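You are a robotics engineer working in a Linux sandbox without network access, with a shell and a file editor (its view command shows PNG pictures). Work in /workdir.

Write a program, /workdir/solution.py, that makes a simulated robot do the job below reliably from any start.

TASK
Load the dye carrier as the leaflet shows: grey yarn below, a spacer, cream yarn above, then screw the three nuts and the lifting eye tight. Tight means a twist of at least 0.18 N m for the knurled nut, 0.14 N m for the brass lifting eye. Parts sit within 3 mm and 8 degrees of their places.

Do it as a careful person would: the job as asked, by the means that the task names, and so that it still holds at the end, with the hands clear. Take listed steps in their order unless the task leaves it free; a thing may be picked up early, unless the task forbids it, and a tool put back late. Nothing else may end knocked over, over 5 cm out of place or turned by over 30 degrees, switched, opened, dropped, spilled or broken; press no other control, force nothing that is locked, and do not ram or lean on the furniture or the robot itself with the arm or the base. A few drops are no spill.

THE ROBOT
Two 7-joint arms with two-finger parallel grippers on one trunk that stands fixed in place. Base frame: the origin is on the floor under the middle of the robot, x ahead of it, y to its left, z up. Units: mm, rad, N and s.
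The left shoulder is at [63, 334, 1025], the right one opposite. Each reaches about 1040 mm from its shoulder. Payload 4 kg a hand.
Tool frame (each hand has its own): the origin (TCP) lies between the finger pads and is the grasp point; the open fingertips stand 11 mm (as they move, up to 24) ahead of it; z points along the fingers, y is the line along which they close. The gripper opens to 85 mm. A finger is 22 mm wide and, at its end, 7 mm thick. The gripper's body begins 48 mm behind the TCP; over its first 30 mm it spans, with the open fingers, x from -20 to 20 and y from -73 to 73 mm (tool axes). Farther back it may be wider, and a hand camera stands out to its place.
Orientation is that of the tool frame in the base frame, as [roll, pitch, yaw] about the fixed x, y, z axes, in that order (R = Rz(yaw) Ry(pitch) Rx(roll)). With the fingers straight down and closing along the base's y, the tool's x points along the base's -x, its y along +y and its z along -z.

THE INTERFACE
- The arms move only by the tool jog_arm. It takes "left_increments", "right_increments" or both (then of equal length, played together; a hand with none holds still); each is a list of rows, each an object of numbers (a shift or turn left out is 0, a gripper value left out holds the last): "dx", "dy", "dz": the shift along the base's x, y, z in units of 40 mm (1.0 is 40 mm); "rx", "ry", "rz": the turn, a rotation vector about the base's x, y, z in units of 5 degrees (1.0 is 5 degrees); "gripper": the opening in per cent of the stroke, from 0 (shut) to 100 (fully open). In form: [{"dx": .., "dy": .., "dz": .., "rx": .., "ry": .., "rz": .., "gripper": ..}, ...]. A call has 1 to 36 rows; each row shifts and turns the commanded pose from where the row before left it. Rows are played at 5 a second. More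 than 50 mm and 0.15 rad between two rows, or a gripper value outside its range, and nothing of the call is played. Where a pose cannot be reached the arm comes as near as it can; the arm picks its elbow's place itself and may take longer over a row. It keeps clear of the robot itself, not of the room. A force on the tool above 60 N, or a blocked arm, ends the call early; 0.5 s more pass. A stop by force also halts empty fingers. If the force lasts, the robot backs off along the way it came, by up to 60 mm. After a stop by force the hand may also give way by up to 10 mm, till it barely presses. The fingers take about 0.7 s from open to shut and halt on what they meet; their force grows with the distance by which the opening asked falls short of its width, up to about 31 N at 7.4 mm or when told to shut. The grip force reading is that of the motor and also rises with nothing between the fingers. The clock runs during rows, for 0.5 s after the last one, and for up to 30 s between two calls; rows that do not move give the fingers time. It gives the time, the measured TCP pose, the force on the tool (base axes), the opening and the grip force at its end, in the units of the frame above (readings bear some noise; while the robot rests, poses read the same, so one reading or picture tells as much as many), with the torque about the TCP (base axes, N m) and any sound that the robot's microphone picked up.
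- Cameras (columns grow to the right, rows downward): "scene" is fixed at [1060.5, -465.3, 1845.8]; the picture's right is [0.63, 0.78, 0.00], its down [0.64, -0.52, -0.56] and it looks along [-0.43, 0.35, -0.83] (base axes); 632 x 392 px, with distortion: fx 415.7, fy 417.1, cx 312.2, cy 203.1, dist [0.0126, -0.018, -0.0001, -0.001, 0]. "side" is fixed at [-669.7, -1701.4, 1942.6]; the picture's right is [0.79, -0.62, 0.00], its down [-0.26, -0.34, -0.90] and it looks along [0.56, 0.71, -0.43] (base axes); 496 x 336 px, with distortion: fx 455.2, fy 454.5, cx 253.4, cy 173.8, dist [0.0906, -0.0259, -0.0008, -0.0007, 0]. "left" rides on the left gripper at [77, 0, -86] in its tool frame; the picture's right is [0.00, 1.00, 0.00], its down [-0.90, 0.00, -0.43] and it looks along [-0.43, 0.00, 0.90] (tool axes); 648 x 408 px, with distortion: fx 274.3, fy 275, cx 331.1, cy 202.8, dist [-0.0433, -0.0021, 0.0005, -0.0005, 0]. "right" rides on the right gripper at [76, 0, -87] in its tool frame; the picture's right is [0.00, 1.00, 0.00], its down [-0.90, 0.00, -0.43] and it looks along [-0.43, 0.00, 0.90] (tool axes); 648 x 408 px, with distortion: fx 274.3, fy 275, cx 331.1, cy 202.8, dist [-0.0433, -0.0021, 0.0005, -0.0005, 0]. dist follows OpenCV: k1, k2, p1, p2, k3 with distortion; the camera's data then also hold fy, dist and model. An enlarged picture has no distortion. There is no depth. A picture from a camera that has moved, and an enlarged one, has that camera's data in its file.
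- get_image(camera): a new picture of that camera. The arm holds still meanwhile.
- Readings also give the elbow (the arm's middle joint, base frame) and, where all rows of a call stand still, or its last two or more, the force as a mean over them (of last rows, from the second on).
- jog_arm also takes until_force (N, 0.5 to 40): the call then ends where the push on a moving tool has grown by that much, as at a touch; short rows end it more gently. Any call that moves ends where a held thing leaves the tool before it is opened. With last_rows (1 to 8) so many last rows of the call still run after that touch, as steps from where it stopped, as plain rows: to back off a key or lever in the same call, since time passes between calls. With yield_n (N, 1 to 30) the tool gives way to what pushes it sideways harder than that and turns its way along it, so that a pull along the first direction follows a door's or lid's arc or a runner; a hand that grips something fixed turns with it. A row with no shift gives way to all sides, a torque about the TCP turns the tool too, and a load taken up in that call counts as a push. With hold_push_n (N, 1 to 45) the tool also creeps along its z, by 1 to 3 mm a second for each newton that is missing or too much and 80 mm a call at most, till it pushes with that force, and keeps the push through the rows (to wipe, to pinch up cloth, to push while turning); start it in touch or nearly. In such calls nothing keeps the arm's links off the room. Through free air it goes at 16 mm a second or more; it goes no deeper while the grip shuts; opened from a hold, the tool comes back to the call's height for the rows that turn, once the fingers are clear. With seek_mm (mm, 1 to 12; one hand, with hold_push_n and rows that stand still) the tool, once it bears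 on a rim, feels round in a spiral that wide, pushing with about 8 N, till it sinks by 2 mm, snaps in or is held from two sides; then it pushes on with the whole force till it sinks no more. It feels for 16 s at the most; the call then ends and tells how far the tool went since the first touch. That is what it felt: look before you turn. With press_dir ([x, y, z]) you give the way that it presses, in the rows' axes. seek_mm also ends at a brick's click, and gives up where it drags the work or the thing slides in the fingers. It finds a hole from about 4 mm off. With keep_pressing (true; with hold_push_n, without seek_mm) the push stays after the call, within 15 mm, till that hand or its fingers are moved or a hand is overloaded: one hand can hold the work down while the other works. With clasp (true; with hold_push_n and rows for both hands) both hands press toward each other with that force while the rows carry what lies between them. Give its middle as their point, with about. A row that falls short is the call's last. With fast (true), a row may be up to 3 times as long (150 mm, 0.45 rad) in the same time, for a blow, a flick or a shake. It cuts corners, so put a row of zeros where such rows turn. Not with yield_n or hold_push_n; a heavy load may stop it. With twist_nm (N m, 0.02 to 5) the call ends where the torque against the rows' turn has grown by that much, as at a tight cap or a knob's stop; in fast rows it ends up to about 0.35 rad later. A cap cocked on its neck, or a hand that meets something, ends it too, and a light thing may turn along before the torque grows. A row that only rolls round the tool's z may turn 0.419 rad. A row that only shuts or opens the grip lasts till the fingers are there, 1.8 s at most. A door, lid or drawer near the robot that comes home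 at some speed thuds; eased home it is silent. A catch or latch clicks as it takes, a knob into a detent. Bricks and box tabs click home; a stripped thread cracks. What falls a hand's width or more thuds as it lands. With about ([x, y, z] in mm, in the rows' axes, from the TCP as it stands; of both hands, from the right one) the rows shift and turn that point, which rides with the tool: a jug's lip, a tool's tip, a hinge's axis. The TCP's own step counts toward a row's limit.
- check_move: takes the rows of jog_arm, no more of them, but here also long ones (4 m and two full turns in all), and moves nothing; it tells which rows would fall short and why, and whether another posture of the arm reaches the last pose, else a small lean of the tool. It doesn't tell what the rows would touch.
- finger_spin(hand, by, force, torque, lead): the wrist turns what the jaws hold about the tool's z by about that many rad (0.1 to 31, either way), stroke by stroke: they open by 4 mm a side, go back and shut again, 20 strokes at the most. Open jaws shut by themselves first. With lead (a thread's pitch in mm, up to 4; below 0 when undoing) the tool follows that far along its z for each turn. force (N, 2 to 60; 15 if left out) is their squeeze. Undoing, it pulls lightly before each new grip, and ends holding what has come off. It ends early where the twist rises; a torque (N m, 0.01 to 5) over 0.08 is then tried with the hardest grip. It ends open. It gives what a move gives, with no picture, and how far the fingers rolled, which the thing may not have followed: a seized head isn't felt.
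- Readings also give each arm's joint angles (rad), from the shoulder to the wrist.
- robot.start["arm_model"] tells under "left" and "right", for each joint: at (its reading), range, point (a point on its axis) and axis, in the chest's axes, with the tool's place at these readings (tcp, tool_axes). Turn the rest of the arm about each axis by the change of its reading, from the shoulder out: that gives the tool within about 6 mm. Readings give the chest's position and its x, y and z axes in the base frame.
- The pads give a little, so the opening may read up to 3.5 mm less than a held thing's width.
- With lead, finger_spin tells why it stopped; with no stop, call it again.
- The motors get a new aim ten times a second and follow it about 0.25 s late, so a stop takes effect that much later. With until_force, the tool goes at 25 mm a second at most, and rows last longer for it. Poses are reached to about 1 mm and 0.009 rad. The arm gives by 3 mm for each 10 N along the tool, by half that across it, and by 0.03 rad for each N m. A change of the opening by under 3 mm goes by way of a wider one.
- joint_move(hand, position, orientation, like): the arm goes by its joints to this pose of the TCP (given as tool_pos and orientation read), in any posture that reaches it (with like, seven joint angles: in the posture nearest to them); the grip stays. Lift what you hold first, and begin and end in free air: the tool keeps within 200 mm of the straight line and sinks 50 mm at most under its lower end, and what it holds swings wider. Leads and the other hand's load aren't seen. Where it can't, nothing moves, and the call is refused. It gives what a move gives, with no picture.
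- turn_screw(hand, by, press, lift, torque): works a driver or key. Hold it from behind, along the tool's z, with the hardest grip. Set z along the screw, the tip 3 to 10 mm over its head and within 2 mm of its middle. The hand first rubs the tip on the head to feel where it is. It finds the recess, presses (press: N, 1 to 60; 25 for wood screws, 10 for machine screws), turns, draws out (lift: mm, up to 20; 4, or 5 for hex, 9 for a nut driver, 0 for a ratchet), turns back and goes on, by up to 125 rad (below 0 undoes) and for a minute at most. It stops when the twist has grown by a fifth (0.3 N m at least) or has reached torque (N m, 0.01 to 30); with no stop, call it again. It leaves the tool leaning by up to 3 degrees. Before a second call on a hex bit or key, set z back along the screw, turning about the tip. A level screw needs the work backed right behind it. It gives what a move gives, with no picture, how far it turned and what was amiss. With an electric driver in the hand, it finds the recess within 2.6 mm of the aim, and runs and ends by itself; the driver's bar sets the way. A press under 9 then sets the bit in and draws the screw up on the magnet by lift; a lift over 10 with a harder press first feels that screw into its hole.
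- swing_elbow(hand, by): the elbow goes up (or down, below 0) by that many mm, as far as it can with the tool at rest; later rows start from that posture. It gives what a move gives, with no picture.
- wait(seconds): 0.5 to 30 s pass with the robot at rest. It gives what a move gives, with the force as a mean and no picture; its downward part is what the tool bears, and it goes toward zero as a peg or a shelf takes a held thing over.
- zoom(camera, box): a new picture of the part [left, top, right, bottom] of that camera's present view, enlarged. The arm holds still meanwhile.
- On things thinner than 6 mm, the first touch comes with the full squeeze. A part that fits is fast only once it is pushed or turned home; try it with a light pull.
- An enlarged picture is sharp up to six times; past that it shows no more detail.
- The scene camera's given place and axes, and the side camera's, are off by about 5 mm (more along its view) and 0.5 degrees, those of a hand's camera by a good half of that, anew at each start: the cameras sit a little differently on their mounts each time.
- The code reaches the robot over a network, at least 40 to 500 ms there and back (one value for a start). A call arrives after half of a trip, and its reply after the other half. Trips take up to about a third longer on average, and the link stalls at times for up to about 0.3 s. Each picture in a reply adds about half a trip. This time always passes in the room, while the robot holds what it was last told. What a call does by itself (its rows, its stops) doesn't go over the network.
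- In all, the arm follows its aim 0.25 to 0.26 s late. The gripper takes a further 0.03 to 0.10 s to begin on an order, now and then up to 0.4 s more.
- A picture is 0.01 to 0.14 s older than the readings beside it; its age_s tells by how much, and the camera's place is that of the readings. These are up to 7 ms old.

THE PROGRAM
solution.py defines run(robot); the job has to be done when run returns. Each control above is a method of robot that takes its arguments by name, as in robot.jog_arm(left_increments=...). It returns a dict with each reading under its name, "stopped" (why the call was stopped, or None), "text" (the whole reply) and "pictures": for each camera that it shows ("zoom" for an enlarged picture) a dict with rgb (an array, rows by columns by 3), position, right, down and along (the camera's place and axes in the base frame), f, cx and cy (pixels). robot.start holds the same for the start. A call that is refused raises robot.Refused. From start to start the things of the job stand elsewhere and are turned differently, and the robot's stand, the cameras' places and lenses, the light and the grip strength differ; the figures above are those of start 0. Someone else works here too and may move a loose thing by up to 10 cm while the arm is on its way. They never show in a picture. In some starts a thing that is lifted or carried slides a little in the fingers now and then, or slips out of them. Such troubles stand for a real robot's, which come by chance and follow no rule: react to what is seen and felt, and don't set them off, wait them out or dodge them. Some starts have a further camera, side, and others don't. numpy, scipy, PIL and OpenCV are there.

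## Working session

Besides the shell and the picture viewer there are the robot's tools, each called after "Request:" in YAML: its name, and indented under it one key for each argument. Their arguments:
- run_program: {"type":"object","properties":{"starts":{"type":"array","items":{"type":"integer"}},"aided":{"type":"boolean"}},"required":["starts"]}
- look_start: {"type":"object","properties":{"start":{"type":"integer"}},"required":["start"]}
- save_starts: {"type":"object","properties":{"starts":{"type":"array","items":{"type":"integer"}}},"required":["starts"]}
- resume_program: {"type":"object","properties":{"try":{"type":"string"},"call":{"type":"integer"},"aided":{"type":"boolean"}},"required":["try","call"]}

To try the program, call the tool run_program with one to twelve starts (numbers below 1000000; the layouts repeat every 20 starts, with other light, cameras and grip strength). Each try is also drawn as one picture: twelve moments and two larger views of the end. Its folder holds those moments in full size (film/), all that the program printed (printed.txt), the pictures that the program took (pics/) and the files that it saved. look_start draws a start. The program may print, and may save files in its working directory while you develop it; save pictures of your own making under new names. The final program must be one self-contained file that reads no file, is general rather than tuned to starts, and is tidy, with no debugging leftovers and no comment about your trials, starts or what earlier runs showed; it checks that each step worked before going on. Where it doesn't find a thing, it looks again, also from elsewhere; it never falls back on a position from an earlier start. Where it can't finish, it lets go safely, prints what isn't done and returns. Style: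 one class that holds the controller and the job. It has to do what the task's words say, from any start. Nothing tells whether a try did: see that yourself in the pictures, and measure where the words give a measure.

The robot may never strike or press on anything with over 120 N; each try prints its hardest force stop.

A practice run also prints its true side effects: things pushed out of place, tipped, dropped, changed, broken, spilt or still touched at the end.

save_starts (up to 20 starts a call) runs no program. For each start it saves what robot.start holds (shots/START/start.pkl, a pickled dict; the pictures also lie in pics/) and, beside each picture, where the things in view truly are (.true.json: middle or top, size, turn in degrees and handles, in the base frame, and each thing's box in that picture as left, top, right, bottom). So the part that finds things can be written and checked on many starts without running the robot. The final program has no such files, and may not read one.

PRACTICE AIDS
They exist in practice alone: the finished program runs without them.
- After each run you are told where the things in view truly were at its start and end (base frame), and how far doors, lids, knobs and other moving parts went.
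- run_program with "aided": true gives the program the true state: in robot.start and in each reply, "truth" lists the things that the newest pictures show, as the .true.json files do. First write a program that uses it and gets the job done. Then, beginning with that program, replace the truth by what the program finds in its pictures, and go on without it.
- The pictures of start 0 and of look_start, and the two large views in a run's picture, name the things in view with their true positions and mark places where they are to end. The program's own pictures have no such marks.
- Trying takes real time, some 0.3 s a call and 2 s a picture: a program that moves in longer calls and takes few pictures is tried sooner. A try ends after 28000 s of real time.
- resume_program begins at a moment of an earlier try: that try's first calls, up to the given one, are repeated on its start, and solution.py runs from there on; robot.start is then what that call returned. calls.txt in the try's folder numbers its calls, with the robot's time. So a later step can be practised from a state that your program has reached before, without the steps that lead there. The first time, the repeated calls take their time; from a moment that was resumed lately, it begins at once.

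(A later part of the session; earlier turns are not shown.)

Request:
run_program:
  starts: [40,41,42,43,45,46,47,51,52,53,54,55]
  aided: true

```text
start 40: the program ran to its end; ended at 615 s after 409 calls; force stops 0; side effects: none; picture: runs/019_start40/film.png
truly, at the start (base frame, mm): grey yarn package middle [788.0, 158.0, 874.0], turned 81.0 degrees; cream yarn package middle [693.0, -19.0, 874.0], turned -165.0 degrees; orange spacer middle [769.0, -10.0, 856.0], turned -63.0 degrees; grey yarn package middle [599.0, 13.0, 874.0], turned -96.0 degrees; cream yarn package middle [725.0, -452.0, 874.0], turned 163.0 degrees; orange spacer middle [601.0, 117.0, 856.0], turned -59.0 degrees; grey yarn package middle [705.0, 100.0, 874.0], turned -82.0 degrees; cream yarn package middle [633.0, -545.0, 874.0], turned -52.0 degrees; orange spacer middle [531.0, 98.0, 856.0], turned -135.0 degrees; knurled nut middle [625.0, -326.0, 859.0], turned -55.0 degrees; knurled nut middle [632.0, -413.0, 859.0], turned -120.0 degrees; knurled nut middle [533.0, -422.0, 859.0], turned -38.0 degrees; brass lifting eye middle [500.0, -138.0, 875.0], turned -46.0 degrees; leaflet middle [619.0, 430.0, 983.0], turned -87.0 degrees; dye carrier middle [660.0, -170.0, 939.0], turned -90.0 degrees
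truly, at the end (base frame, mm): grey yarn package middle [634.0, -127.0, 898.0], turned 52.0 degrees; cream yarn package middle [709.0, -170.0, 958.0], turned -178.0 degrees; orange spacer middle [634.0, -127.0, 928.0], turned -95.0 degrees; grey yarn package middle [711.0, -170.0, 898.0], turned -122.0 degrees; cream yarn package middle [780.0, -72.0, 876.0], turned -179.0 degrees; orange spacer middle [710.0, -171.0, 928.0], turned -92.0 degrees; grey yarn package middle [635.0, -214.0, 898.0], turned -99.0 degrees; cream yarn package middle [635.0, -214.0, 958.0], turned -21.0 degrees; orange spacer middle [635.0, -214.0, 928.0], turned 81.0 degrees; knurled nut middle [625.0, -326.0, 859.0], turned -55.0 degrees; knurled nut middle [632.0, -413.0, 859.0], turned -120.0 degrees; knurled nut middle [533.0, -422.0, 859.0], turned -38.0 degrees; brass lifting eye middle [500.0, -138.0, 875.0], turned -46.0 degrees; leaflet middle [619.0, 430.0, 983.0], turned -87.0 degrees
truly, parts that move: yarn scale tare button slides from 0 (shut) to 2 (open) mm: -0 at the start, -0 to -0 on the way, -0 at the end
INJECT 199 spacer [545.  64. 937.] 3 24
Setback: the spacer slipped out of the fingers.
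INJECT 345 cream [ 642. -133. 1064.] 28 33
Setback: the cream yarn is not on the carrier.
Setback: no cream yarn was found within reach.
Setback: no cream yarn was found within reach.
Setback: no cream yarn was found within reach.
Setback: no cream yarn was found within reach.
Setback: no cream yarn was found within reach.
Setback: no cream yarn was found within reach.
Setback: no cream yarn was found within reach.
Not done: put the nut on spindle 1; screw the nut on spindle 1 tight; put the cream yarn on spindle 2; put the nut on spindle 2; screw the nut on spindle 2 tight; put the nut on spindle 3; screw the nut on spindle 3 tight; put the lifting eye on the post; screw the lifting eye on the post tight.
time 615.3 cpu 66

start 41: the program ran to its end; ended at 838 s after 491 calls; force stops 0; side effects: none; picture: runs/019_start41/film.png
truly, at the start (base frame, mm): grey yarn package middle [778.0, 104.0, 874.0], turned 144.0 degrees; cream yarn package middle [520.0, -152.0, 874.0], turned 5.0 degrees; orange spacer middle [644.0, -41.0, 856.0], turned -1.0 degrees; grey yarn package middle [571.0, 95.0, 874.0], turned -169.0 degrees; cream yarn package middle [817.0, -284.0, 874.0], turned 101.0 degrees; orange spacer middle [731.0, -37.0, 856.0], turned 61.0 degrees; grey yarn package middle [654.0, 65.0, 874.0], turned -135.0 degrees; cream yarn package middle [667.0, -474.0, 874.0], turned 102.0 degrees; orange spacer middle [569.0, 2.0, 856.0], turned 117.0 degrees; knurled nut middle [706.0, -297.0, 859.0], turned 148.0 degrees; knurled nut middle [634.0, -395.0, 859.0], turned -9.0 degrees; knurled nut middle [541.0, -313.0, 859.0], turned 4.0 degrees; brass lifting eye middle [593.0, -461.0, 875.0], turned 23.0 degrees; dye carrier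 middle [660.0, -170.0, 939.0], turned -90.0 degrees
truly, at the end (base frame, mm): grey yarn package middle [635.0, -126.0, 898.0], turned 119.0 degrees; cream yarn package middle [710.0, -171.0, 958.0], turned -2.0 degrees; orange spacer middle [636.0, -127.0, 928.0], turned -66.0 degrees; grey yarn package middle [634.0, -214.0, 898.0], turned 16.0 degrees; cream yarn package middle [635.0, -127.0, 958.0], turned 97.0 degrees; orange spacer middle [635.0, -213.0, 928.0], turned -3.0 degrees; grey yarn package middle [710.0, -170.0, 898.0], turned 153.0 degrees; cream yarn package middle [635.0, -213.0, 958.0], turned 126.0 degrees; orange spacer middle [710.0, -170.0, 928.0], turned 96.0 degrees; knurled nut middle [635.0, -213.0, 998.0], turned 147.0 degrees; knurled nut middle [710.0, -170.0, 998.0], turned -9.0 degrees; knurled nut middle [635.0, -127.0, 998.0], turned 32.0 degrees; brass lifting eye middle [660.0, -170.0, 1049.0], turned 12.0 degrees; leaflet middle [618.0, 416.0, 983.0], turned -85.0 degrees
truly, parts that move: yarn scale tare button slides from 0 (shut) to 2 (open) mm: -0 at the start, -0 to -0 on the way, -0 at the end
INJECT 111 grey [ 584. -110. 1005.] 14 27
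Setback: the grey yarn slipped out of the fingers.
INJECT 170 grey [ 522.  -64. 1032.] 14 33
Setback: the grey yarn slipped out of the fingers.
Setback: the grey yarn has to be stood up or moved first.
Setback: the grey yarn has to be stood up or moved first.
Setback: the grey yarn has to be stood up or moved first.
INJECT 587 spacer [727. -24. 938.] 2 25
Setback: the spacer slipped out of the fingers.
The carrier is loaded and screwed tight.
time 837.5 cpu 65

start 42: the program ran to its end; ended at 797 s after 472 calls; force stops 0; side effects: none; picture: runs/019_start42/film.png
truly, at the start (base frame, mm): grey yarn package middle [562.0, 163.0, 874.0], turned -136.0 degrees; cream yarn package middle [474.0, -198.0, 874.0], turned 91.0 degrees; orange spacer middle [475.0, -36.0, 856.0], turned -148.0 degrees; grey yarn package middle [697.0, 49.0, 874.0], turned -11.0 degrees; cream yarn package middle [621.0, -543.0, 874.0], turned -67.0 degrees; orange spacer middle [608.0, 67.0, 856.0], turned -122.0 degrees; grey yarn package middle [728.0, 231.0, 874.0], turned 57.0 degrees; cream yarn package middle [669.0, -333.0, 874.0], turned -4.0 degrees; orange spacer middle [684.0, 136.0, 856.0], turned 68.0 degrees; knurled nut middle [756.0, -127.0, 859.0], turned -37.0 degrees; knurled nut middle [736.0, -231.0, 859.0], turned -61.0 degrees; knurled nut middle [560.0, -343.0, 859.0], turned 121.0 degrees; brass lifting eye middle [479.0, 165.0, 875.0], turned -165.0 degrees; dye carrier middle [610.0, -120.0, 939.0], turned -90.0 degrees; leaflet middle [551.0, 436.0, 983.0], turned -88.0 degrees
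truly, at the end (base frame, mm): grey yarn package middle [660.0, -120.0, 898.0], turned -118.0 degrees; cream yarn package middle [659.0, -120.0, 958.0], turned 93.0 degrees; orange spacer middle [585.0, -163.0, 928.0], turned -167.0 degrees; grey yarn package middle [585.0, -77.0, 898.0], turned -31.0 degrees; cream yarn package middle [585.0, -164.0, 958.0], turned -28.0 degrees; orange spacer middle [659.0, -120.0, 928.0], turned -126.0 degrees; grey yarn package middle [584.0, -163.0, 898.0], turned 21.0 degrees; cream yarn package middle [585.0, -77.0, 958.0], turned 140.0 degrees; orange spacer middle [584.0, -77.0, 928.0], turned 53.0 degrees; knurled nut middle [622.0, 188.0, 865.0], turned -9.0 degrees; knurled nut middle [660.0, -120.0, 998.0], turned -49.0 degrees; knurled nut middle [585.0, -163.0, 998.0], turned 138.0 degrees; brass lifting eye middle [479.0, 165.0, 875.0], turned -165.0 degrees; leaflet middle [551.0, 436.0, 983.0], turned -88.0 degrees
truly, parts that move: yarn scale tare button slides from 0 (shut) to 2 (open) mm: -0 at the start, -0 to -0 on the way, -0 at the end
INJECT 104 grey [ 590.   11. 1078.] 15 25
Setback: the grey yarn slipped out of the fingers.
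INJECT 375 cream [ 549. -171. 1031.] 16 24
Setback: the cream yarn slipped out of the fingers.
INJECT 528 nut [ 600.  -42. 1022.] 21 25
Setback: the nut slipped out of the fingers.
Setback: no nut was found within reach.
Setback: no nut was found within reach.
Setback: the nut is not where it was seen.
Setback: the nut did not come up with the hand.
Setback: the nut is not where it was seen.
Setback: no nut was found within reach.
Not done: put the nut on spindle 2; screw the nut on spindle 2 tight; put the lifting eye on the post; screw the lifting eye on the post tight.
time 796.7 cpu 73

start 43: the program ran to its end; ended at 586 s after 382 calls; force stops 0; side effects: none; picture: runs/019_start43/film.png
truly, at the start (base frame, mm): grey yarn package middle [491.0, 66.0, 874.0], turned 159.0 degrees; cream yarn package middle [634.0, -355.0, 874.0], turned 1.0 degrees; orange spacer middle [516.0, 217.0, 856.0], turned -77.0 degrees; grey yarn package middle [585.0, 78.0, 874.0], turned -104.0 degrees; cream yarn package middle [621.0, -231.0, 874.0], turned 53.0 degrees; orange spacer middle [691.0, -127.0, 856.0], turned -152.0 degrees; grey yarn package middle [667.0, 137.0, 874.0], turned 74.0 degrees; cream yarn package middle [452.0, -429.0, 874.0], turned 66.0 degrees; orange spacer middle [748.0, 326.0, 856.0], turned -148.0 degrees; knurled nut middle [429.0, -157.0, 859.0], turned 147.0 degrees; knurled nut middle [536.0, -464.0, 859.0], turned -71.0 degrees; knurled nut middle [559.0, -355.0, 859.0], turned -61.0 degrees; brass lifting eye middle [421.0, -216.0, 875.0], turned -169.0 degrees; dye carrier middle [560.0, -70.0, 939.0], turned -90.0 degrees; yarn scale tare button middle [708.0, -411.0, 869.0], slid to -0.0 (shut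 0.0, open 2.0)
truly, at the end (base frame, mm): grey yarn package middle [611.0, -70.0, 898.0], turned 135.0 degrees; cream yarn package middle [611.0, -70.0, 958.0], turned 29.0 degrees; orange spacer middle [535.0, -113.0, 928.0], turned 152.0 degrees; grey yarn package middle [536.0, -113.0, 898.0], turned -137.0 degrees; cream yarn package middle [534.0, -26.0, 958.0], turned -176.0 degrees; orange spacer middle [610.0, -70.0, 928.0], turned -141.0 degrees; grey yarn package middle [534.0, -27.0, 898.0], turned 55.0 degrees; cream yarn package middle [534.0, -113.0, 958.0], turned 104.0 degrees; orange spacer middle [535.0, -27.0, 928.0], turned 101.0 degrees; knurled nut middle [610.0, -70.0, 998.0], turned 117.0 degrees; knurled nut middle [535.0, -113.0, 998.0], turned -31.0 degrees; knurled nut middle [535.0, -27.0, 998.0], turned -34.0 degrees; brass lifting eye middle [560.0, -70.0, 1049.0], turned -149.0 degrees; leaflet middle [529.0, 499.0, 983.0], turned -92.0 degrees
truly, parts that move: yarn scale tare button slides from 0 (shut) to 2 (open) mm: -0 at the start, -0 to -0 on the way, -0 at the end
INJECT 320 cream [ 501.  -93. 1022.] 20 29
Setback: the cream yarn slipped out of the fingers.
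INJECT 376 cream [ 420.  -14. 1026.] 10 19
Setback: the cream yarn slipped out of the fingers.
INJECT 506 nut [ 534. -323.  958.] 4 33
Setback: the nut slipped out of the fingers.
The carrier is loaded and screwed tight.
time 586.0 cpu 39

start 45: the program ran to its end; ended at 381 s after 225 calls; force stops 0; side effects: none; picture: runs/019_start45/film.png
truly, at the start (base frame, mm): grey yarn package middle [767.0, 351.0, 874.0], turned -94.0 degrees; cream yarn package middle [768.0, -125.0, 874.0], turned -91.0 degrees; orange spacer middle [599.0, 205.0, 856.0], turned 167.0 degrees; grey yarn package middle [491.0, 266.0, 874.0], turned 148.0 degrees; cream yarn package middle [527.0, -215.0, 874.0], turned 97.0 degrees; orange spacer middle [697.0, 117.0, 856.0], turned 179.0 degrees; grey yarn package middle [686.0, 202.0, 874.0], turned 119.0 degrees; cream yarn package middle [606.0, -274.0, 874.0], turned -109.0 degrees; orange spacer middle [450.0, 83.0, 856.0], turned -109.0 degrees; knurled nut middle [524.0, 143.0, 859.0], turned -160.0 degrees; knurled nut middle [448.0, -223.0, 859.0], turned -139.0 degrees; knurled nut middle [548.0, -370.0, 859.0], turned -16.0 degrees; brass lifting eye middle [470.0, -43.0, 875.0], turned 53.0 degrees; dye carrier middle [610.0, -20.0, 939.0], turned -90.0 degrees; leaflet middle [559.0, 569.0, 983.0], turned -87.0 degrees
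truly, at the end (base frame, mm): grey yarn package middle [585.0, -63.0, 898.0], turned -121.0 degrees; cream yarn package middle [768.0, -125.0, 874.0], turned -91.0 degrees; orange spacer middle [599.0, 205.0, 856.0], turned 167.0 degrees; grey yarn package middle [639.0, 12.0, 898.0], turned 154.0 degrees; cream yarn package middle [527.0, -215.0, 874.0], turned 97.0 degrees; orange spacer middle [697.0, 117.0, 856.0], turned 179.0 degrees; grey yarn package middle [585.0, 24.0, 898.0], turned 105.0 degrees; cream yarn package middle [606.0, -274.0, 874.0], turned -109.0 degrees; orange spacer middle [450.0, 83.0, 856.0], turned -109.0 degrees; knurled nut middle [524.0, 143.0, 859.0], turned -160.0 degrees; knurled nut middle [448.0, -223.0, 859.0], turned -139.0 degrees; knurled nut middle [548.0, -370.0, 859.0], turned -16.0 degrees; brass lifting eye middle [470.0, -43.0, 875.0], turned 53.0 degrees; leaflet middle [559.0, 569.0, 983.0], turned -87.0 degrees
truly, parts that move: yarn scale tare button slides from 0 (shut) to 2 (open) mm: -0 at the start, -0 to -0 on the way, -0 at the end
INJECT 160 grey [ 639.   24. 1018.] 20 26
Setback: the grey yarn slipped out of the fingers.
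Setback: no grey yarn was found within reach.
Setback: no grey yarn was found within reach.
Setback: no grey yarn was found within reach.
Setback: no grey yarn was found within reach.
Setback: no grey yarn was found within reach.
Setback: no grey yarn was found within reach.
Not done: put the grey yarn on spindle 1; put the spacer on spindle 1; put the cream yarn on spindle 1; put the nut on spindle 1; screw the nut on spindle 1 tight; put the spacer on spindle 2; put the cream yarn on spindle 2; put the nut on spindle 2; screw the nut on spindle 2 tight; put the spacer on spindle 3; put the cream yarn on spindle 3; put the nut on spindle 3; screw the nut on spindle 3 tight; put the lifting eye on the post; screw the lifting eye on the post tight.
time 380.6 cpu 43

start 46: the program ran to its end; ended at 458 s after 264 calls; force stops 0; side effects: none; picture: runs/019_start46/film.png
truly, at the start (base frame, mm): grey yarn package middle [590.0, 233.0, 874.0], turned -105.0 degrees; cream yarn package middle [661.0, -259.0, 874.0], turned 7.0 degrees; orange spacer middle [474.0, 92.0, 856.0], turned -176.0 degrees; grey yarn package middle [793.0, -42.0, 874.0], turned 26.0 degrees; cream yarn package middle [528.0, -308.0, 874.0], turned 55.0 degrees; orange spacer middle [502.0, 164.0, 856.0], turned 110.0 degrees; grey yarn package middle [477.0, 276.0, 874.0], turned -102.0 degrees; cream yarn package middle [526.0, -406.0, 874.0], turned -30.0 degrees; orange spacer middle [698.0, 300.0, 856.0], turned 71.0 degrees; knurled nut middle [476.0, -200.0, 859.0], turned -56.0 degrees; knurled nut middle [547.0, -193.0, 859.0], turned 65.0 degrees; knurled nut middle [456.0, -47.0, 859.0], turned 146.0 degrees; brass lifting eye middle [686.0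, -140.0, 875.0], turned -124.0 degrees; dye carrier middle [610.0, -20.0, 939.0], turned -90.0 degrees; leaflet middle [570.0, 568.0, 983.0], turned -84.0 degrees
truly, at the end (base frame, mm): grey yarn package middle [664.0, -63.0, 899.0], turned -90.0 degrees; cream yarn package middle [661.0, -259.0, 874.0], turned 7.0 degrees; orange spacer middle [474.0, 92.0, 856.0], turned -176.0 degrees; grey yarn package middle [585.0, -63.0, 898.0], turned 32.0 degrees; cream yarn package middle [528.0, -308.0, 874.0], turned 55.0 degrees; orange spacer middle [502.0, 164.0, 856.0], turned 110.0 degrees; grey yarn package middle [584.0, 23.0, 898.0], turned -99.0 degrees; cream yarn package middle [526.0, -406.0, 874.0], turned -30.0 degrees; orange spacer middle [698.0, 300.0, 856.0], turned 71.0 degrees; knurled nut middle [476.0, -200.0, 859.0], turned -56.0 degrees; knurled nut middle [547.0, -193.0, 859.0], turned 65.0 degrees; knurled nut middle [456.0, -47.0, 859.0], turned 146.0 degrees; brass lifting eye middle [686.0, -140.0, 875.0], turned -124.0 degrees; leaflet middle [570.0, 568.0, 983.0], turned -84.0 degrees
truly, parts that move: yarn scale tare button slides from 0 (shut) to 2 (open) mm: -0 at the start, -0 to -0 on the way, -0 at the end
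INJECT 101 grey [ 549.   66. 1031.] 14 23
Setback: the grey yarn slipped out of the fingers.
INJECT 225 grey [ 629.  -73. 1074.] 21 28
Setback: the grey yarn slipped out of the fingers.
Setback: no grey yarn was found within reach.
Setback: the grey yarn is not where it was seen.
Setback: no grey yarn was found within reach.
Setback: the grey yarn is not where it was seen.
Setback: no grey yarn was found within reach.
Setback: no grey yarn was found within reach.
Not done: put the grey yarn on spindle 1; put the spacer on spindle 1; put the cream yarn on spindle 1; put the nut on spindle 1; screw the nut on spindle 1 tight; put the spacer on spindle 2; put the cream yarn on spindle 2; put the nut on spindle 2; screw the nut on spindle 2 tight; put the spacer on spindle 3; put the cream yarn on spindle 3; put the nut on spindle 3; screw the nut on spindle 3 tight; put the lifting eye on the post; screw the lifting eye on the post tight.
time 457.9 cpu 48

start 47: the program ran to its end; ended at 544 s after 381 calls; force stops 0; side effects: none; picture: runs/019_start47/film.png
truly, at the start (base frame, mm): grey yarn package middle [831.0, -93.0, 874.0], turned 179.0 degrees; cream yarn package middle [539.0, -409.0, 874.0], turned 99.0 degrees; orange spacer middle [522.0, -230.0, 856.0], turned 151.0 degrees; grey yarn package middle [556.0, 160.0, 874.0], turned -21.0 degrees; cream yarn package middle [514.0, -104.0, 874.0], turned -41.0 degrees; orange spacer middle [580.0, 62.0, 856.0], turned 43.0 degrees; grey yarn package middle [622.0, 252.0, 874.0], turned 28.0 degrees; cream yarn package middle [606.0, -242.0, 874.0], turned -82.0 degrees; orange spacer middle [665.0, 106.0, 856.0], turned -37.0 degrees; knurled nut middle [708.0, -210.0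, 859.0], turned 34.0 degrees; knurled nut middle [650.0, -480.0, 859.0], turned -117.0 degrees; knurled nut middle [721.0, -322.0, 859.0], turned 30.0 degrees; brass lifting eye middle [585.0, -329.0, 875.0], turned -80.0 degrees; dye carrier middle [660.0, -70.0, 939.0], turned -90.0 degrees
truly, at the end (base frame, mm): grey yarn package middle [635.0, -113.0, 898.0], turned -174.0 degrees; cream yarn package middle [711.0, -70.0, 958.0], turned 120.0 degrees; orange spacer middle [635.0, -113.0, 928.0], turned 158.0 degrees; grey yarn package middle [709.0, -70.0, 898.0], turned -58.0 degrees; cream yarn package middle [635.0, -27.0, 958.0], turned -70.0 degrees; orange spacer middle [635.0, -27.0, 928.0], turned 60.0 degrees; grey yarn package middle [635.0, -27.0, 898.0], turned -55.0 degrees; cream yarn package middle [635.0, -113.0, 958.0], turned -69.0 degrees; orange spacer middle [710.0, -70.0, 928.0], turned -73.0 degrees; knurled nut middle [635.0, -113.0, 998.0], turned 43.0 degrees; knurled nut middle [635.0, -27.0, 998.0], turned -76.0 degrees; knurled nut middle [710.0, -70.0, 998.0], turned 43.0 degrees; brass lifting eye middle [660.0, -70.0, 1049.0], turned 17.0 degrees; leaflet middle [615.0, 529.0, 983.0], turned -89.0 degrees
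truly, parts that move: yarn scale tare button slides from 0 (shut) to 2 (open) mm: -0 at the start, -0 to -0 on the way, -0 at the end
INJECT 124 grey [832. -92. 916.] 0 20
Setback: the grey yarn slipped out of the fingers.
INJECT 224 spacer [ 565.  -38. 1000.] 9 21
Setback: the spacer slipped out of the fingers.
INJECT 348 cream [ 617. -243.  968.] 4 18
Setback: the cream yarn slipped out of the fingers.
The carrier is loaded and screwed tight.
time 544.0 cpu 37

start 51: the program ran to its end; ended at 394 s after 252 calls; force stops 0; side effects: cheese low1 on the floor; picture: runs/019_start51/film.png
truly, at the start (base frame, mm): grey yarn package middle [743.0, 216.0, 874.0], turned 44.0 degrees; cream yarn package middle [787.0, -98.0, 874.0], turned 75.0 degrees; orange spacer middle [672.0, 312.0, 856.0], turned 30.0 degrees; grey yarn package middle [520.0, 192.0, 874.0], turned 175.0 degrees; cream yarn package middle [665.0, -186.0, 874.0], turned -96.0 degrees; orange spacer middle [515.0, 74.0, 856.0], turned -18.0 degrees; grey yarn package middle [534.0, 295.0, 874.0], turned 40.0 degrees; cream yarn package middle [644.0, -365.0, 874.0], turned 155.0 degrees; orange spacer middle [633.0, 228.0, 856.0], turned 135.0 degrees; knurled nut middle [645.0, -109.0, 859.0], turned 147.0 degrees; knurled nut middle [538.0, -286.0, 859.0], turned 23.0 degrees; knurled nut middle [530.0, -182.0, 859.0], turned 47.0 degrees; brass lifting eye middle [549.0, -84.0, 875.0], turned -88.0 degrees; dye carrier middle [660.0, 30.0, 939.0], turned -90.0 degrees
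truly, at the end (base frame, mm): grey yarn package middle [635.0, 74.0, 898.0], turned 29.0 degrees; cream yarn package middle [787.0, -98.0, 874.0], turned 75.0 degrees; orange spacer middle [672.0, 312.0, 856.0], turned 30.0 degrees; grey yarn package middle [205.0, -188.0, 24.0], turned -158.0 degrees; cream yarn package middle [665.0, -186.0, 874.0], turned -96.0 degrees; orange spacer middle [515.0, 74.0, 856.0], turned -18.0 degrees; grey yarn package middle [636.0, -13.0, 898.0], turned 15.0 degrees; cream yarn package middle [644.0, -365.0, 874.0], turned 155.0 degrees; orange spacer middle [633.0, 228.0, 856.0], turned 135.0 degrees; knurled nut middle [645.0, -109.0, 859.0], turned 147.0 degrees; knurled nut middle [538.0, -286.0, 859.0], turned 23.0 degrees; knurled nut middle [530.0, -182.0, 859.0], turned 47.0 degrees; brass lifting eye middle [549.0, -84.0, 875.0], turned -88.0 degrees; leaflet middle [590.0, 620.0, 983.0], turned -89.0 degrees; wad of wool waste middle [545.0, -555.0, 857.0], turned 10.0 degrees
truly, parts that move: yarn scale tare button slides from 0 (shut) to 2 (open) mm: -0 at the start, -0 to -0 on the way, -0 at the end
INJECT 98 grey [ 608.   -8. 1048.] 18 32
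Setback: the grey yarn slipped out of the fingers.
Setback: the grey yarn is not where it was seen.
Setback: no grey yarn was found within reach.
Setback: no grey yarn was found within reach.
Setback: no grey yarn was found within reach.
Setback: no grey yarn was found within reach.
Setback: no grey yarn was found within reach.
Setback: no grey yarn was found within reach.
Not done: put the grey yarn on spindle 1; put the spacer on spindle 1; put the cream yarn on spindle 1; put the nut on spindle 1; screw the nut on spindle 1 tight; put the spacer on spindle 2; put the cream yarn on spindle 2; put the nut on spindle 2; screw the nut on spindle 2 tight; put the spacer on spindle 3; put the cream yarn on spindle 3; put the nut on spindle 3; screw the nut on spindle 3 tight; put the lifting eye on the post; screw the lifting eye on the post tight.
time 394.3 cpu 49

start 52: the program ran to its end; ended at 851 s after 455 calls; force stops 0; side effects: none; picture: runs/019_start52/film.png
truly, at the start (base frame, mm): grey yarn package middle [473.0, -183.0, 874.0], turned 175.0 degrees; cream yarn package middle [747.0, -216.0, 874.0], turned 80.0 degrees; orange spacer middle [685.0, 108.0, 856.0], turned 46.0 degrees; grey yarn package middle [465.0, -81.0, 874.0], turned -109.0 degrees; cream yarn package middle [601.0, -256.0, 874.0], turned -153.0 degrees; orange spacer middle [467.0, 147.0, 856.0], turned -130.0 degrees; grey yarn package middle [562.0, 137.0, 874.0], turned -75.0 degrees; cream yarn package middle [508.0, -260.0, 874.0], turned 152.0 degrees; orange spacer middle [566.0, 28.0, 856.0], turned 137.0 degrees; knurled nut middle [638.0, -540.0, 859.0], turned 25.0 degrees; knurled nut middle [635.0, -356.0, 859.0], turned -59.0 degrees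; knurled nut middle [577.0, -453.0, 859.0], turned 75.0 degrees; brass lifting eye middle [500.0, 5.0, 875.0], turned 77.0 degrees; dye carrier middle [610.0, -120.0, 939.0], turned -90.0 degrees; leaflet middle [563.0, 441.0, 983.0], turned -94.0 degrees; navy yarn ball middle [806.0, 26.0, 873.0], turned -173.0 degrees
truly, at the end (base frame, mm): grey yarn package middle [585.0, -164.0, 898.0], turned -169.0 degrees; cream yarn package middle [660.0, -119.0, 958.0], turned 90.0 degrees; orange spacer middle [585.0, -77.0, 928.0], turned 42.0 degrees; grey yarn package middle [661.0, -120.0, 898.0], turned -120.0 degrees; cream yarn package middle [585.0, -76.0, 958.0], turned -135.0 degrees; orange spacer middle [660.0, -119.0, 928.0], turned -159.0 degrees; grey yarn package middle [584.0, -76.0, 898.0], turned -109.0 degrees; cream yarn package middle [584.0, -162.0, 958.0], turned 160.0 degrees; orange spacer middle [585.0, -162.0, 928.0], turned 122.0 degrees; knurled nut middle [585.0, -163.0, 998.0], turned 66.0 degrees; knurled nut middle [660.0, -120.0, 998.0], turned -49.0 degrees; knurled nut middle [585.0, -76.0, 998.0], turned 111.0 degrees; brass lifting eye middle [610.0, -120.0, 1049.0], turned 14.0 degrees; leaflet middle [563.0, 441.0, 983.0], turned -94.0 degrees
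truly, parts that move: yarn scale tare button slides from 0 (shut) to 2 (open) mm: -0 at the start, -0 to -0 on the way, -0 at the end
INJECT 273 spacer [685. 108. 914.] 0 23
Setback: the spacer slipped out of the fingers.
Setback: the spacer did not come up with the hand.
INJECT 450 spacer [529.  92. 952.] 6 27
Setback: the spacer slipped out of the fingers.
Setback: the nut did not come up with the hand.
INJECT 711 nut [ 628. -460.  960.] 6 30
Setback: the nut slipped out of the fingers.
The carrier is loaded and screwed tight.
time 850.6 cpu 53

start 53: the program ran to its end; ended at 702 s after 413 calls; force stops 0; side effects: none; picture: runs/019_start53/film.png
truly, at the start (base frame, mm): grey yarn package middle [595.0, 348.0, 874.0], turned -77.0 degrees; cream yarn package middle [559.0, -126.0, 874.0], turned 86.0 degrees; orange spacer middle [473.0, 190.0, 856.0], turned -161.0 degrees; grey yarn package middle [642.0, 221.0, 874.0], turned -59.0 degrees; cream yarn package middle [478.0, 58.0, 874.0], turned -5.0 degrees; orange spacer middle [515.0, 273.0, 856.0], turned 82.0 degrees; grey yarn package middle [683.0, 299.0, 874.0], turned -177.0 degrees; cream yarn package middle [465.0, -157.0, 874.0], turned -121.0 degrees; orange spacer middle [810.0, 399.0, 856.0], turned 40.0 degrees; knurled nut middle [620.0, -212.0, 859.0], turned 26.0 degrees; knurled nut middle [541.0, -206.0, 859.0], turned -14.0 degrees; knurled nut middle [649.0, -300.0, 859.0], turned 121.0 degrees; brass lifting eye middle [546.0, 169.0, 875.0], turned -138.0 degrees; leaflet middle [567.0, 632.0, 983.0], turned -89.0 degrees; dye carrier middle [610.0, 30.0, 939.0], turned -90.0 degrees
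truly, at the end (base frame, mm): grey yarn package middle [584.0, 74.0, 898.0], turned -133.0 degrees; cream yarn package middle [660.0, 30.0, 958.0], turned -57.0 degrees; orange spacer middle [585.0, -13.0, 928.0], turned -133.0 degrees; grey yarn package middle [660.0, 30.0, 898.0], turned 48.0 degrees; cream yarn package middle [586.0, 73.0, 958.0], turned 2.0 degrees; orange spacer middle [660.0, 30.0, 928.0], turned 63.0 degrees; grey yarn package middle [585.0, -14.0, 898.0], turned -148.0 degrees; cream yarn package middle [585.0, -13.0, 958.0], turned -112.0 degrees; orange spacer middle [585.0, 73.0, 928.0], turned -3.0 degrees; knurled nut middle [660.0, 30.0, 998.0], turned 54.0 degrees; knurled nut middle [585.0, -13.0, 998.0], turned 9.0 degrees; knurled nut middle [585.0, 73.0, 998.0], turned 139.0 degrees; brass lifting eye middle [610.0, 30.0, 1049.0], turned -29.0 degrees; wad of wool waste middle [495.0, -555.0, 857.0], turned 10.0 degrees; leaflet middle [567.0, 632.0, 983.0], turned -89.0 degrees
truly, parts that move: yarn scale tare button slides from 0 (shut) to 2 (open) mm: -0 at the start, -0 to -0 on the way, -0 at the end
INJECT 165 grey [ 654.   43. 1014.] 15 17
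Setback: the grey yarn slipped out of the fingers.
Setback: the grey yarn has to be stood up or moved first.
INJECT 440 cream [ 592.  -36. 1014.] 10 13
Setback: the cream yarn slipped out of the fingers.
INJECT 523 cream [653. -72. 978.] 6 20
Setback: the cream yarn slipped out of the fingers.
The carrier is loaded and screwed tight.
time 701.5 cpu 61

start 54: the program ran to its end; ended at 625 s after 389 calls; force stops 0; side effects: none; picture: runs/019_start54/film.png
truly, at the start (base frame, mm): grey yarn package middle [552.0, -208.0, 874.0], turned 39.0 degrees; cream yarn package middle [650.0, -217.0, 874.0], turned 93.0 degrees; orange spacer middle [590.0, 92.0, 856.0], turned 2.0 degrees; grey yarn package middle [677.0, 196.0, 874.0], turned -97.0 degrees; cream yarn package middle [551.0, -512.0, 874.0], turned 51.0 degrees; orange spacer middle [543.0, 214.0, 856.0], turned -83.0 degrees; grey yarn package middle [658.0, 102.0, 874.0], turned -165.0 degrees; cream yarn package middle [493.0, -318.0, 874.0], turned -89.0 degrees; orange spacer middle [731.0, 107.0, 856.0], turned -97.0 degrees; knurled nut middle [490.0, 101.0, 859.0], turned -165.0 degrees; knurled nut middle [572.0, -298.0, 859.0], turned -162.0 degrees; knurled nut middle [755.0, -163.0, 859.0], turned -176.0 degrees; brass lifting eye middle [472.0, -8.0, 875.0], turned -124.0 degrees; dye carrier middle [610.0, -70.0, 939.0], turned -90.0 degrees; leaflet middle [560.0, 531.0, 983.0], turned -90.0 degrees
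truly, at the end (base frame, mm): grey yarn package middle [660.0, -70.0, 898.0], turned 47.0 degrees; cream yarn package middle [584.0, -26.0, 958.0], turned 151.0 degrees; orange spacer middle [660.0, -70.0, 928.0], turned -102.0 degrees; grey yarn package middle [585.0, -27.0, 898.0], turned -118.0 degrees; cream yarn package middle [584.0, -114.0, 958.0], turned 95.0 degrees; orange spacer middle [584.0, -27.0, 928.0], turned -107.0 degrees; grey yarn package middle [584.0, -113.0, 898.0], turned -39.0 degrees; cream yarn package middle [660.0, -71.0, 958.0], turned -68.0 degrees; orange spacer middle [585.0, -113.0, 928.0], turned -67.0 degrees; knurled nut middle [585.0, -27.0, 998.0], turned -172.0 degrees; knurled nut middle [585.0, -113.0, 998.0], turned -134.0 degrees; knurled nut middle [660.0, -70.0, 998.0], turned -166.0 degrees; brass lifting eye middle [610.0, -70.0, 1049.0], turned -154.0 degrees; leaflet middle [560.0, 531.0, 983.0], turned -90.0 degrees
truly, parts that move: yarn scale tare button slides from 0 (shut) to 2 (open) mm: -0 at the start, -0 to -0 on the way, -0 at the end
INJECT 105 grey [ 702.   17. 1047.] 17 27
Setback: the grey yarn slipped out of the fingers.
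INJECT 292 spacer [610.  33. 959.] 5 17
Setback: the spacer slipped out of the fingers.
INJECT 350 spacer [669. -18. 992.] 10 16
Setback: the spacer slipped out of the fingers.
The carrier is loaded and screwed tight.
time 625.2 cpu 39

start 55: the program ran to its end; ended at 448 s after 245 calls; force stops 0; side effects: none; picture: runs/019_start55/film.png
truly, at the start (base frame, mm): grey yarn package middle [521.0, 243.0, 874.0], turned -116.0 degrees; cream yarn package middle [413.0, -345.0, 874.0], turned -33.0 degrees; orange spacer middle [702.0, -83.0, 856.0], turned 72.0 degrees; grey yarn package middle [682.0, 374.0, 874.0], turned -106.0 degrees; cream yarn package middle [541.0, -293.0, 874.0], turned 89.0 degrees; orange spacer middle [419.0, 83.0, 856.0], turned -82.0 degrees; grey yarn package middle [639.0, 119.0, 874.0], turned 94.0 degrees; cream yarn package middle [425.0, -106.0, 874.0], turned 154.0 degrees; orange spacer middle [667.0, 230.0, 856.0], turned -13.0 degrees; knurled nut middle [528.0, 163.0, 859.0], turned -137.0 degrees; knurled nut middle [602.0, -212.0, 859.0], turned -4.0 degrees; knurled nut middle [529.0, -193.0, 859.0], turned -75.0 degrees; brass lifting eye middle [540.0, -385.0, 875.0], turned -75.0 degrees; dye carrier middle [560.0, -20.0, 939.0], turned -90.0 degrees; leaflet middle [524.0, 560.0, 983.0], turned -89.0 degrees; yarn scale tare button middle [708.0, -361.0, 869.0], slid to -0.0 (shut 0.0, open 2.0)
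truly, at the end (base frame, mm): grey yarn package middle [535.0, -63.0, 898.0], turned -139.0 degrees; cream yarn package middle [413.0, -345.0, 874.0], turned -33.0 degrees; orange spacer middle [702.0, -83.0, 856.0], turned 72.0 degrees; grey yarn package middle [663.0, 260.0, 882.0], turned -97.0 degrees; cream yarn package middle [541.0, -293.0, 874.0], turned 89.0 degrees; orange spacer middle [419.0, 83.0, 856.0], turned -82.0 degrees; grey yarn package middle [535.0, 24.0, 898.0], turned 71.0 degrees; cream yarn package middle [425.0, -106.0, 874.0], turned 154.0 degrees; orange spacer middle [667.0, 230.0, 856.0], turned -13.0 degrees; knurled nut middle [528.0, 163.0, 859.0], turned -137.0 degrees; knurled nut middle [602.0, -212.0, 859.0], turned -4.0 degrees; knurled nut middle [529.0, -193.0, 859.0], turned -75.0 degrees; brass lifting eye middle [540.0, -385.0, 875.0], turned -75.0 degrees; leaflet middle [524.0, 560.0, 983.0], turned -89.0 degrees; wad of wool waste middle [445.0, -605.0, 857.0], turned 10.0 degrees
truly, parts that move: yarn scale tare button slides from 0 (shut) to 2 (open) mm: -0 at the start, -0 to -0 on the way, -0 at the end; lint roller drum turns from 0 (shut) to 360 (open) degrees: -0 at the start, -0 to -0 on the way, -0 at the end
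INJECT 167 grey [664. 251. 980.] 11 33
Setback: the grey yarn slipped out of the fingers.
Setback: the grey yarn is not where it was seen.
Setback: no free route for the left arm.
Setback: the grey yarn is not where it was seen.
Setback: no grey yarn was found within reach.
Setback: no grey yarn was found within reach.
Setback: the grey yarn is not where it was seen.
Not done: put the grey yarn on spindle 1; put the spacer on spindle 1; put the cream yarn on spindle 1; put the nut on spindle 1; screw the nut on spindle 1 tight; put the spacer on spindle 2; put the cream yarn on spindle 2; put the nut on spindle 2; screw the nut on spindle 2 tight; put the spacer on spindle 3; put the cream yarn on spindle 3; put the nut on spindle 3; screw the nut on spindle 3 tight; put the lifting eye on the post; screw the lifting eye on the post tight.
time 448.1 cpu 48
```

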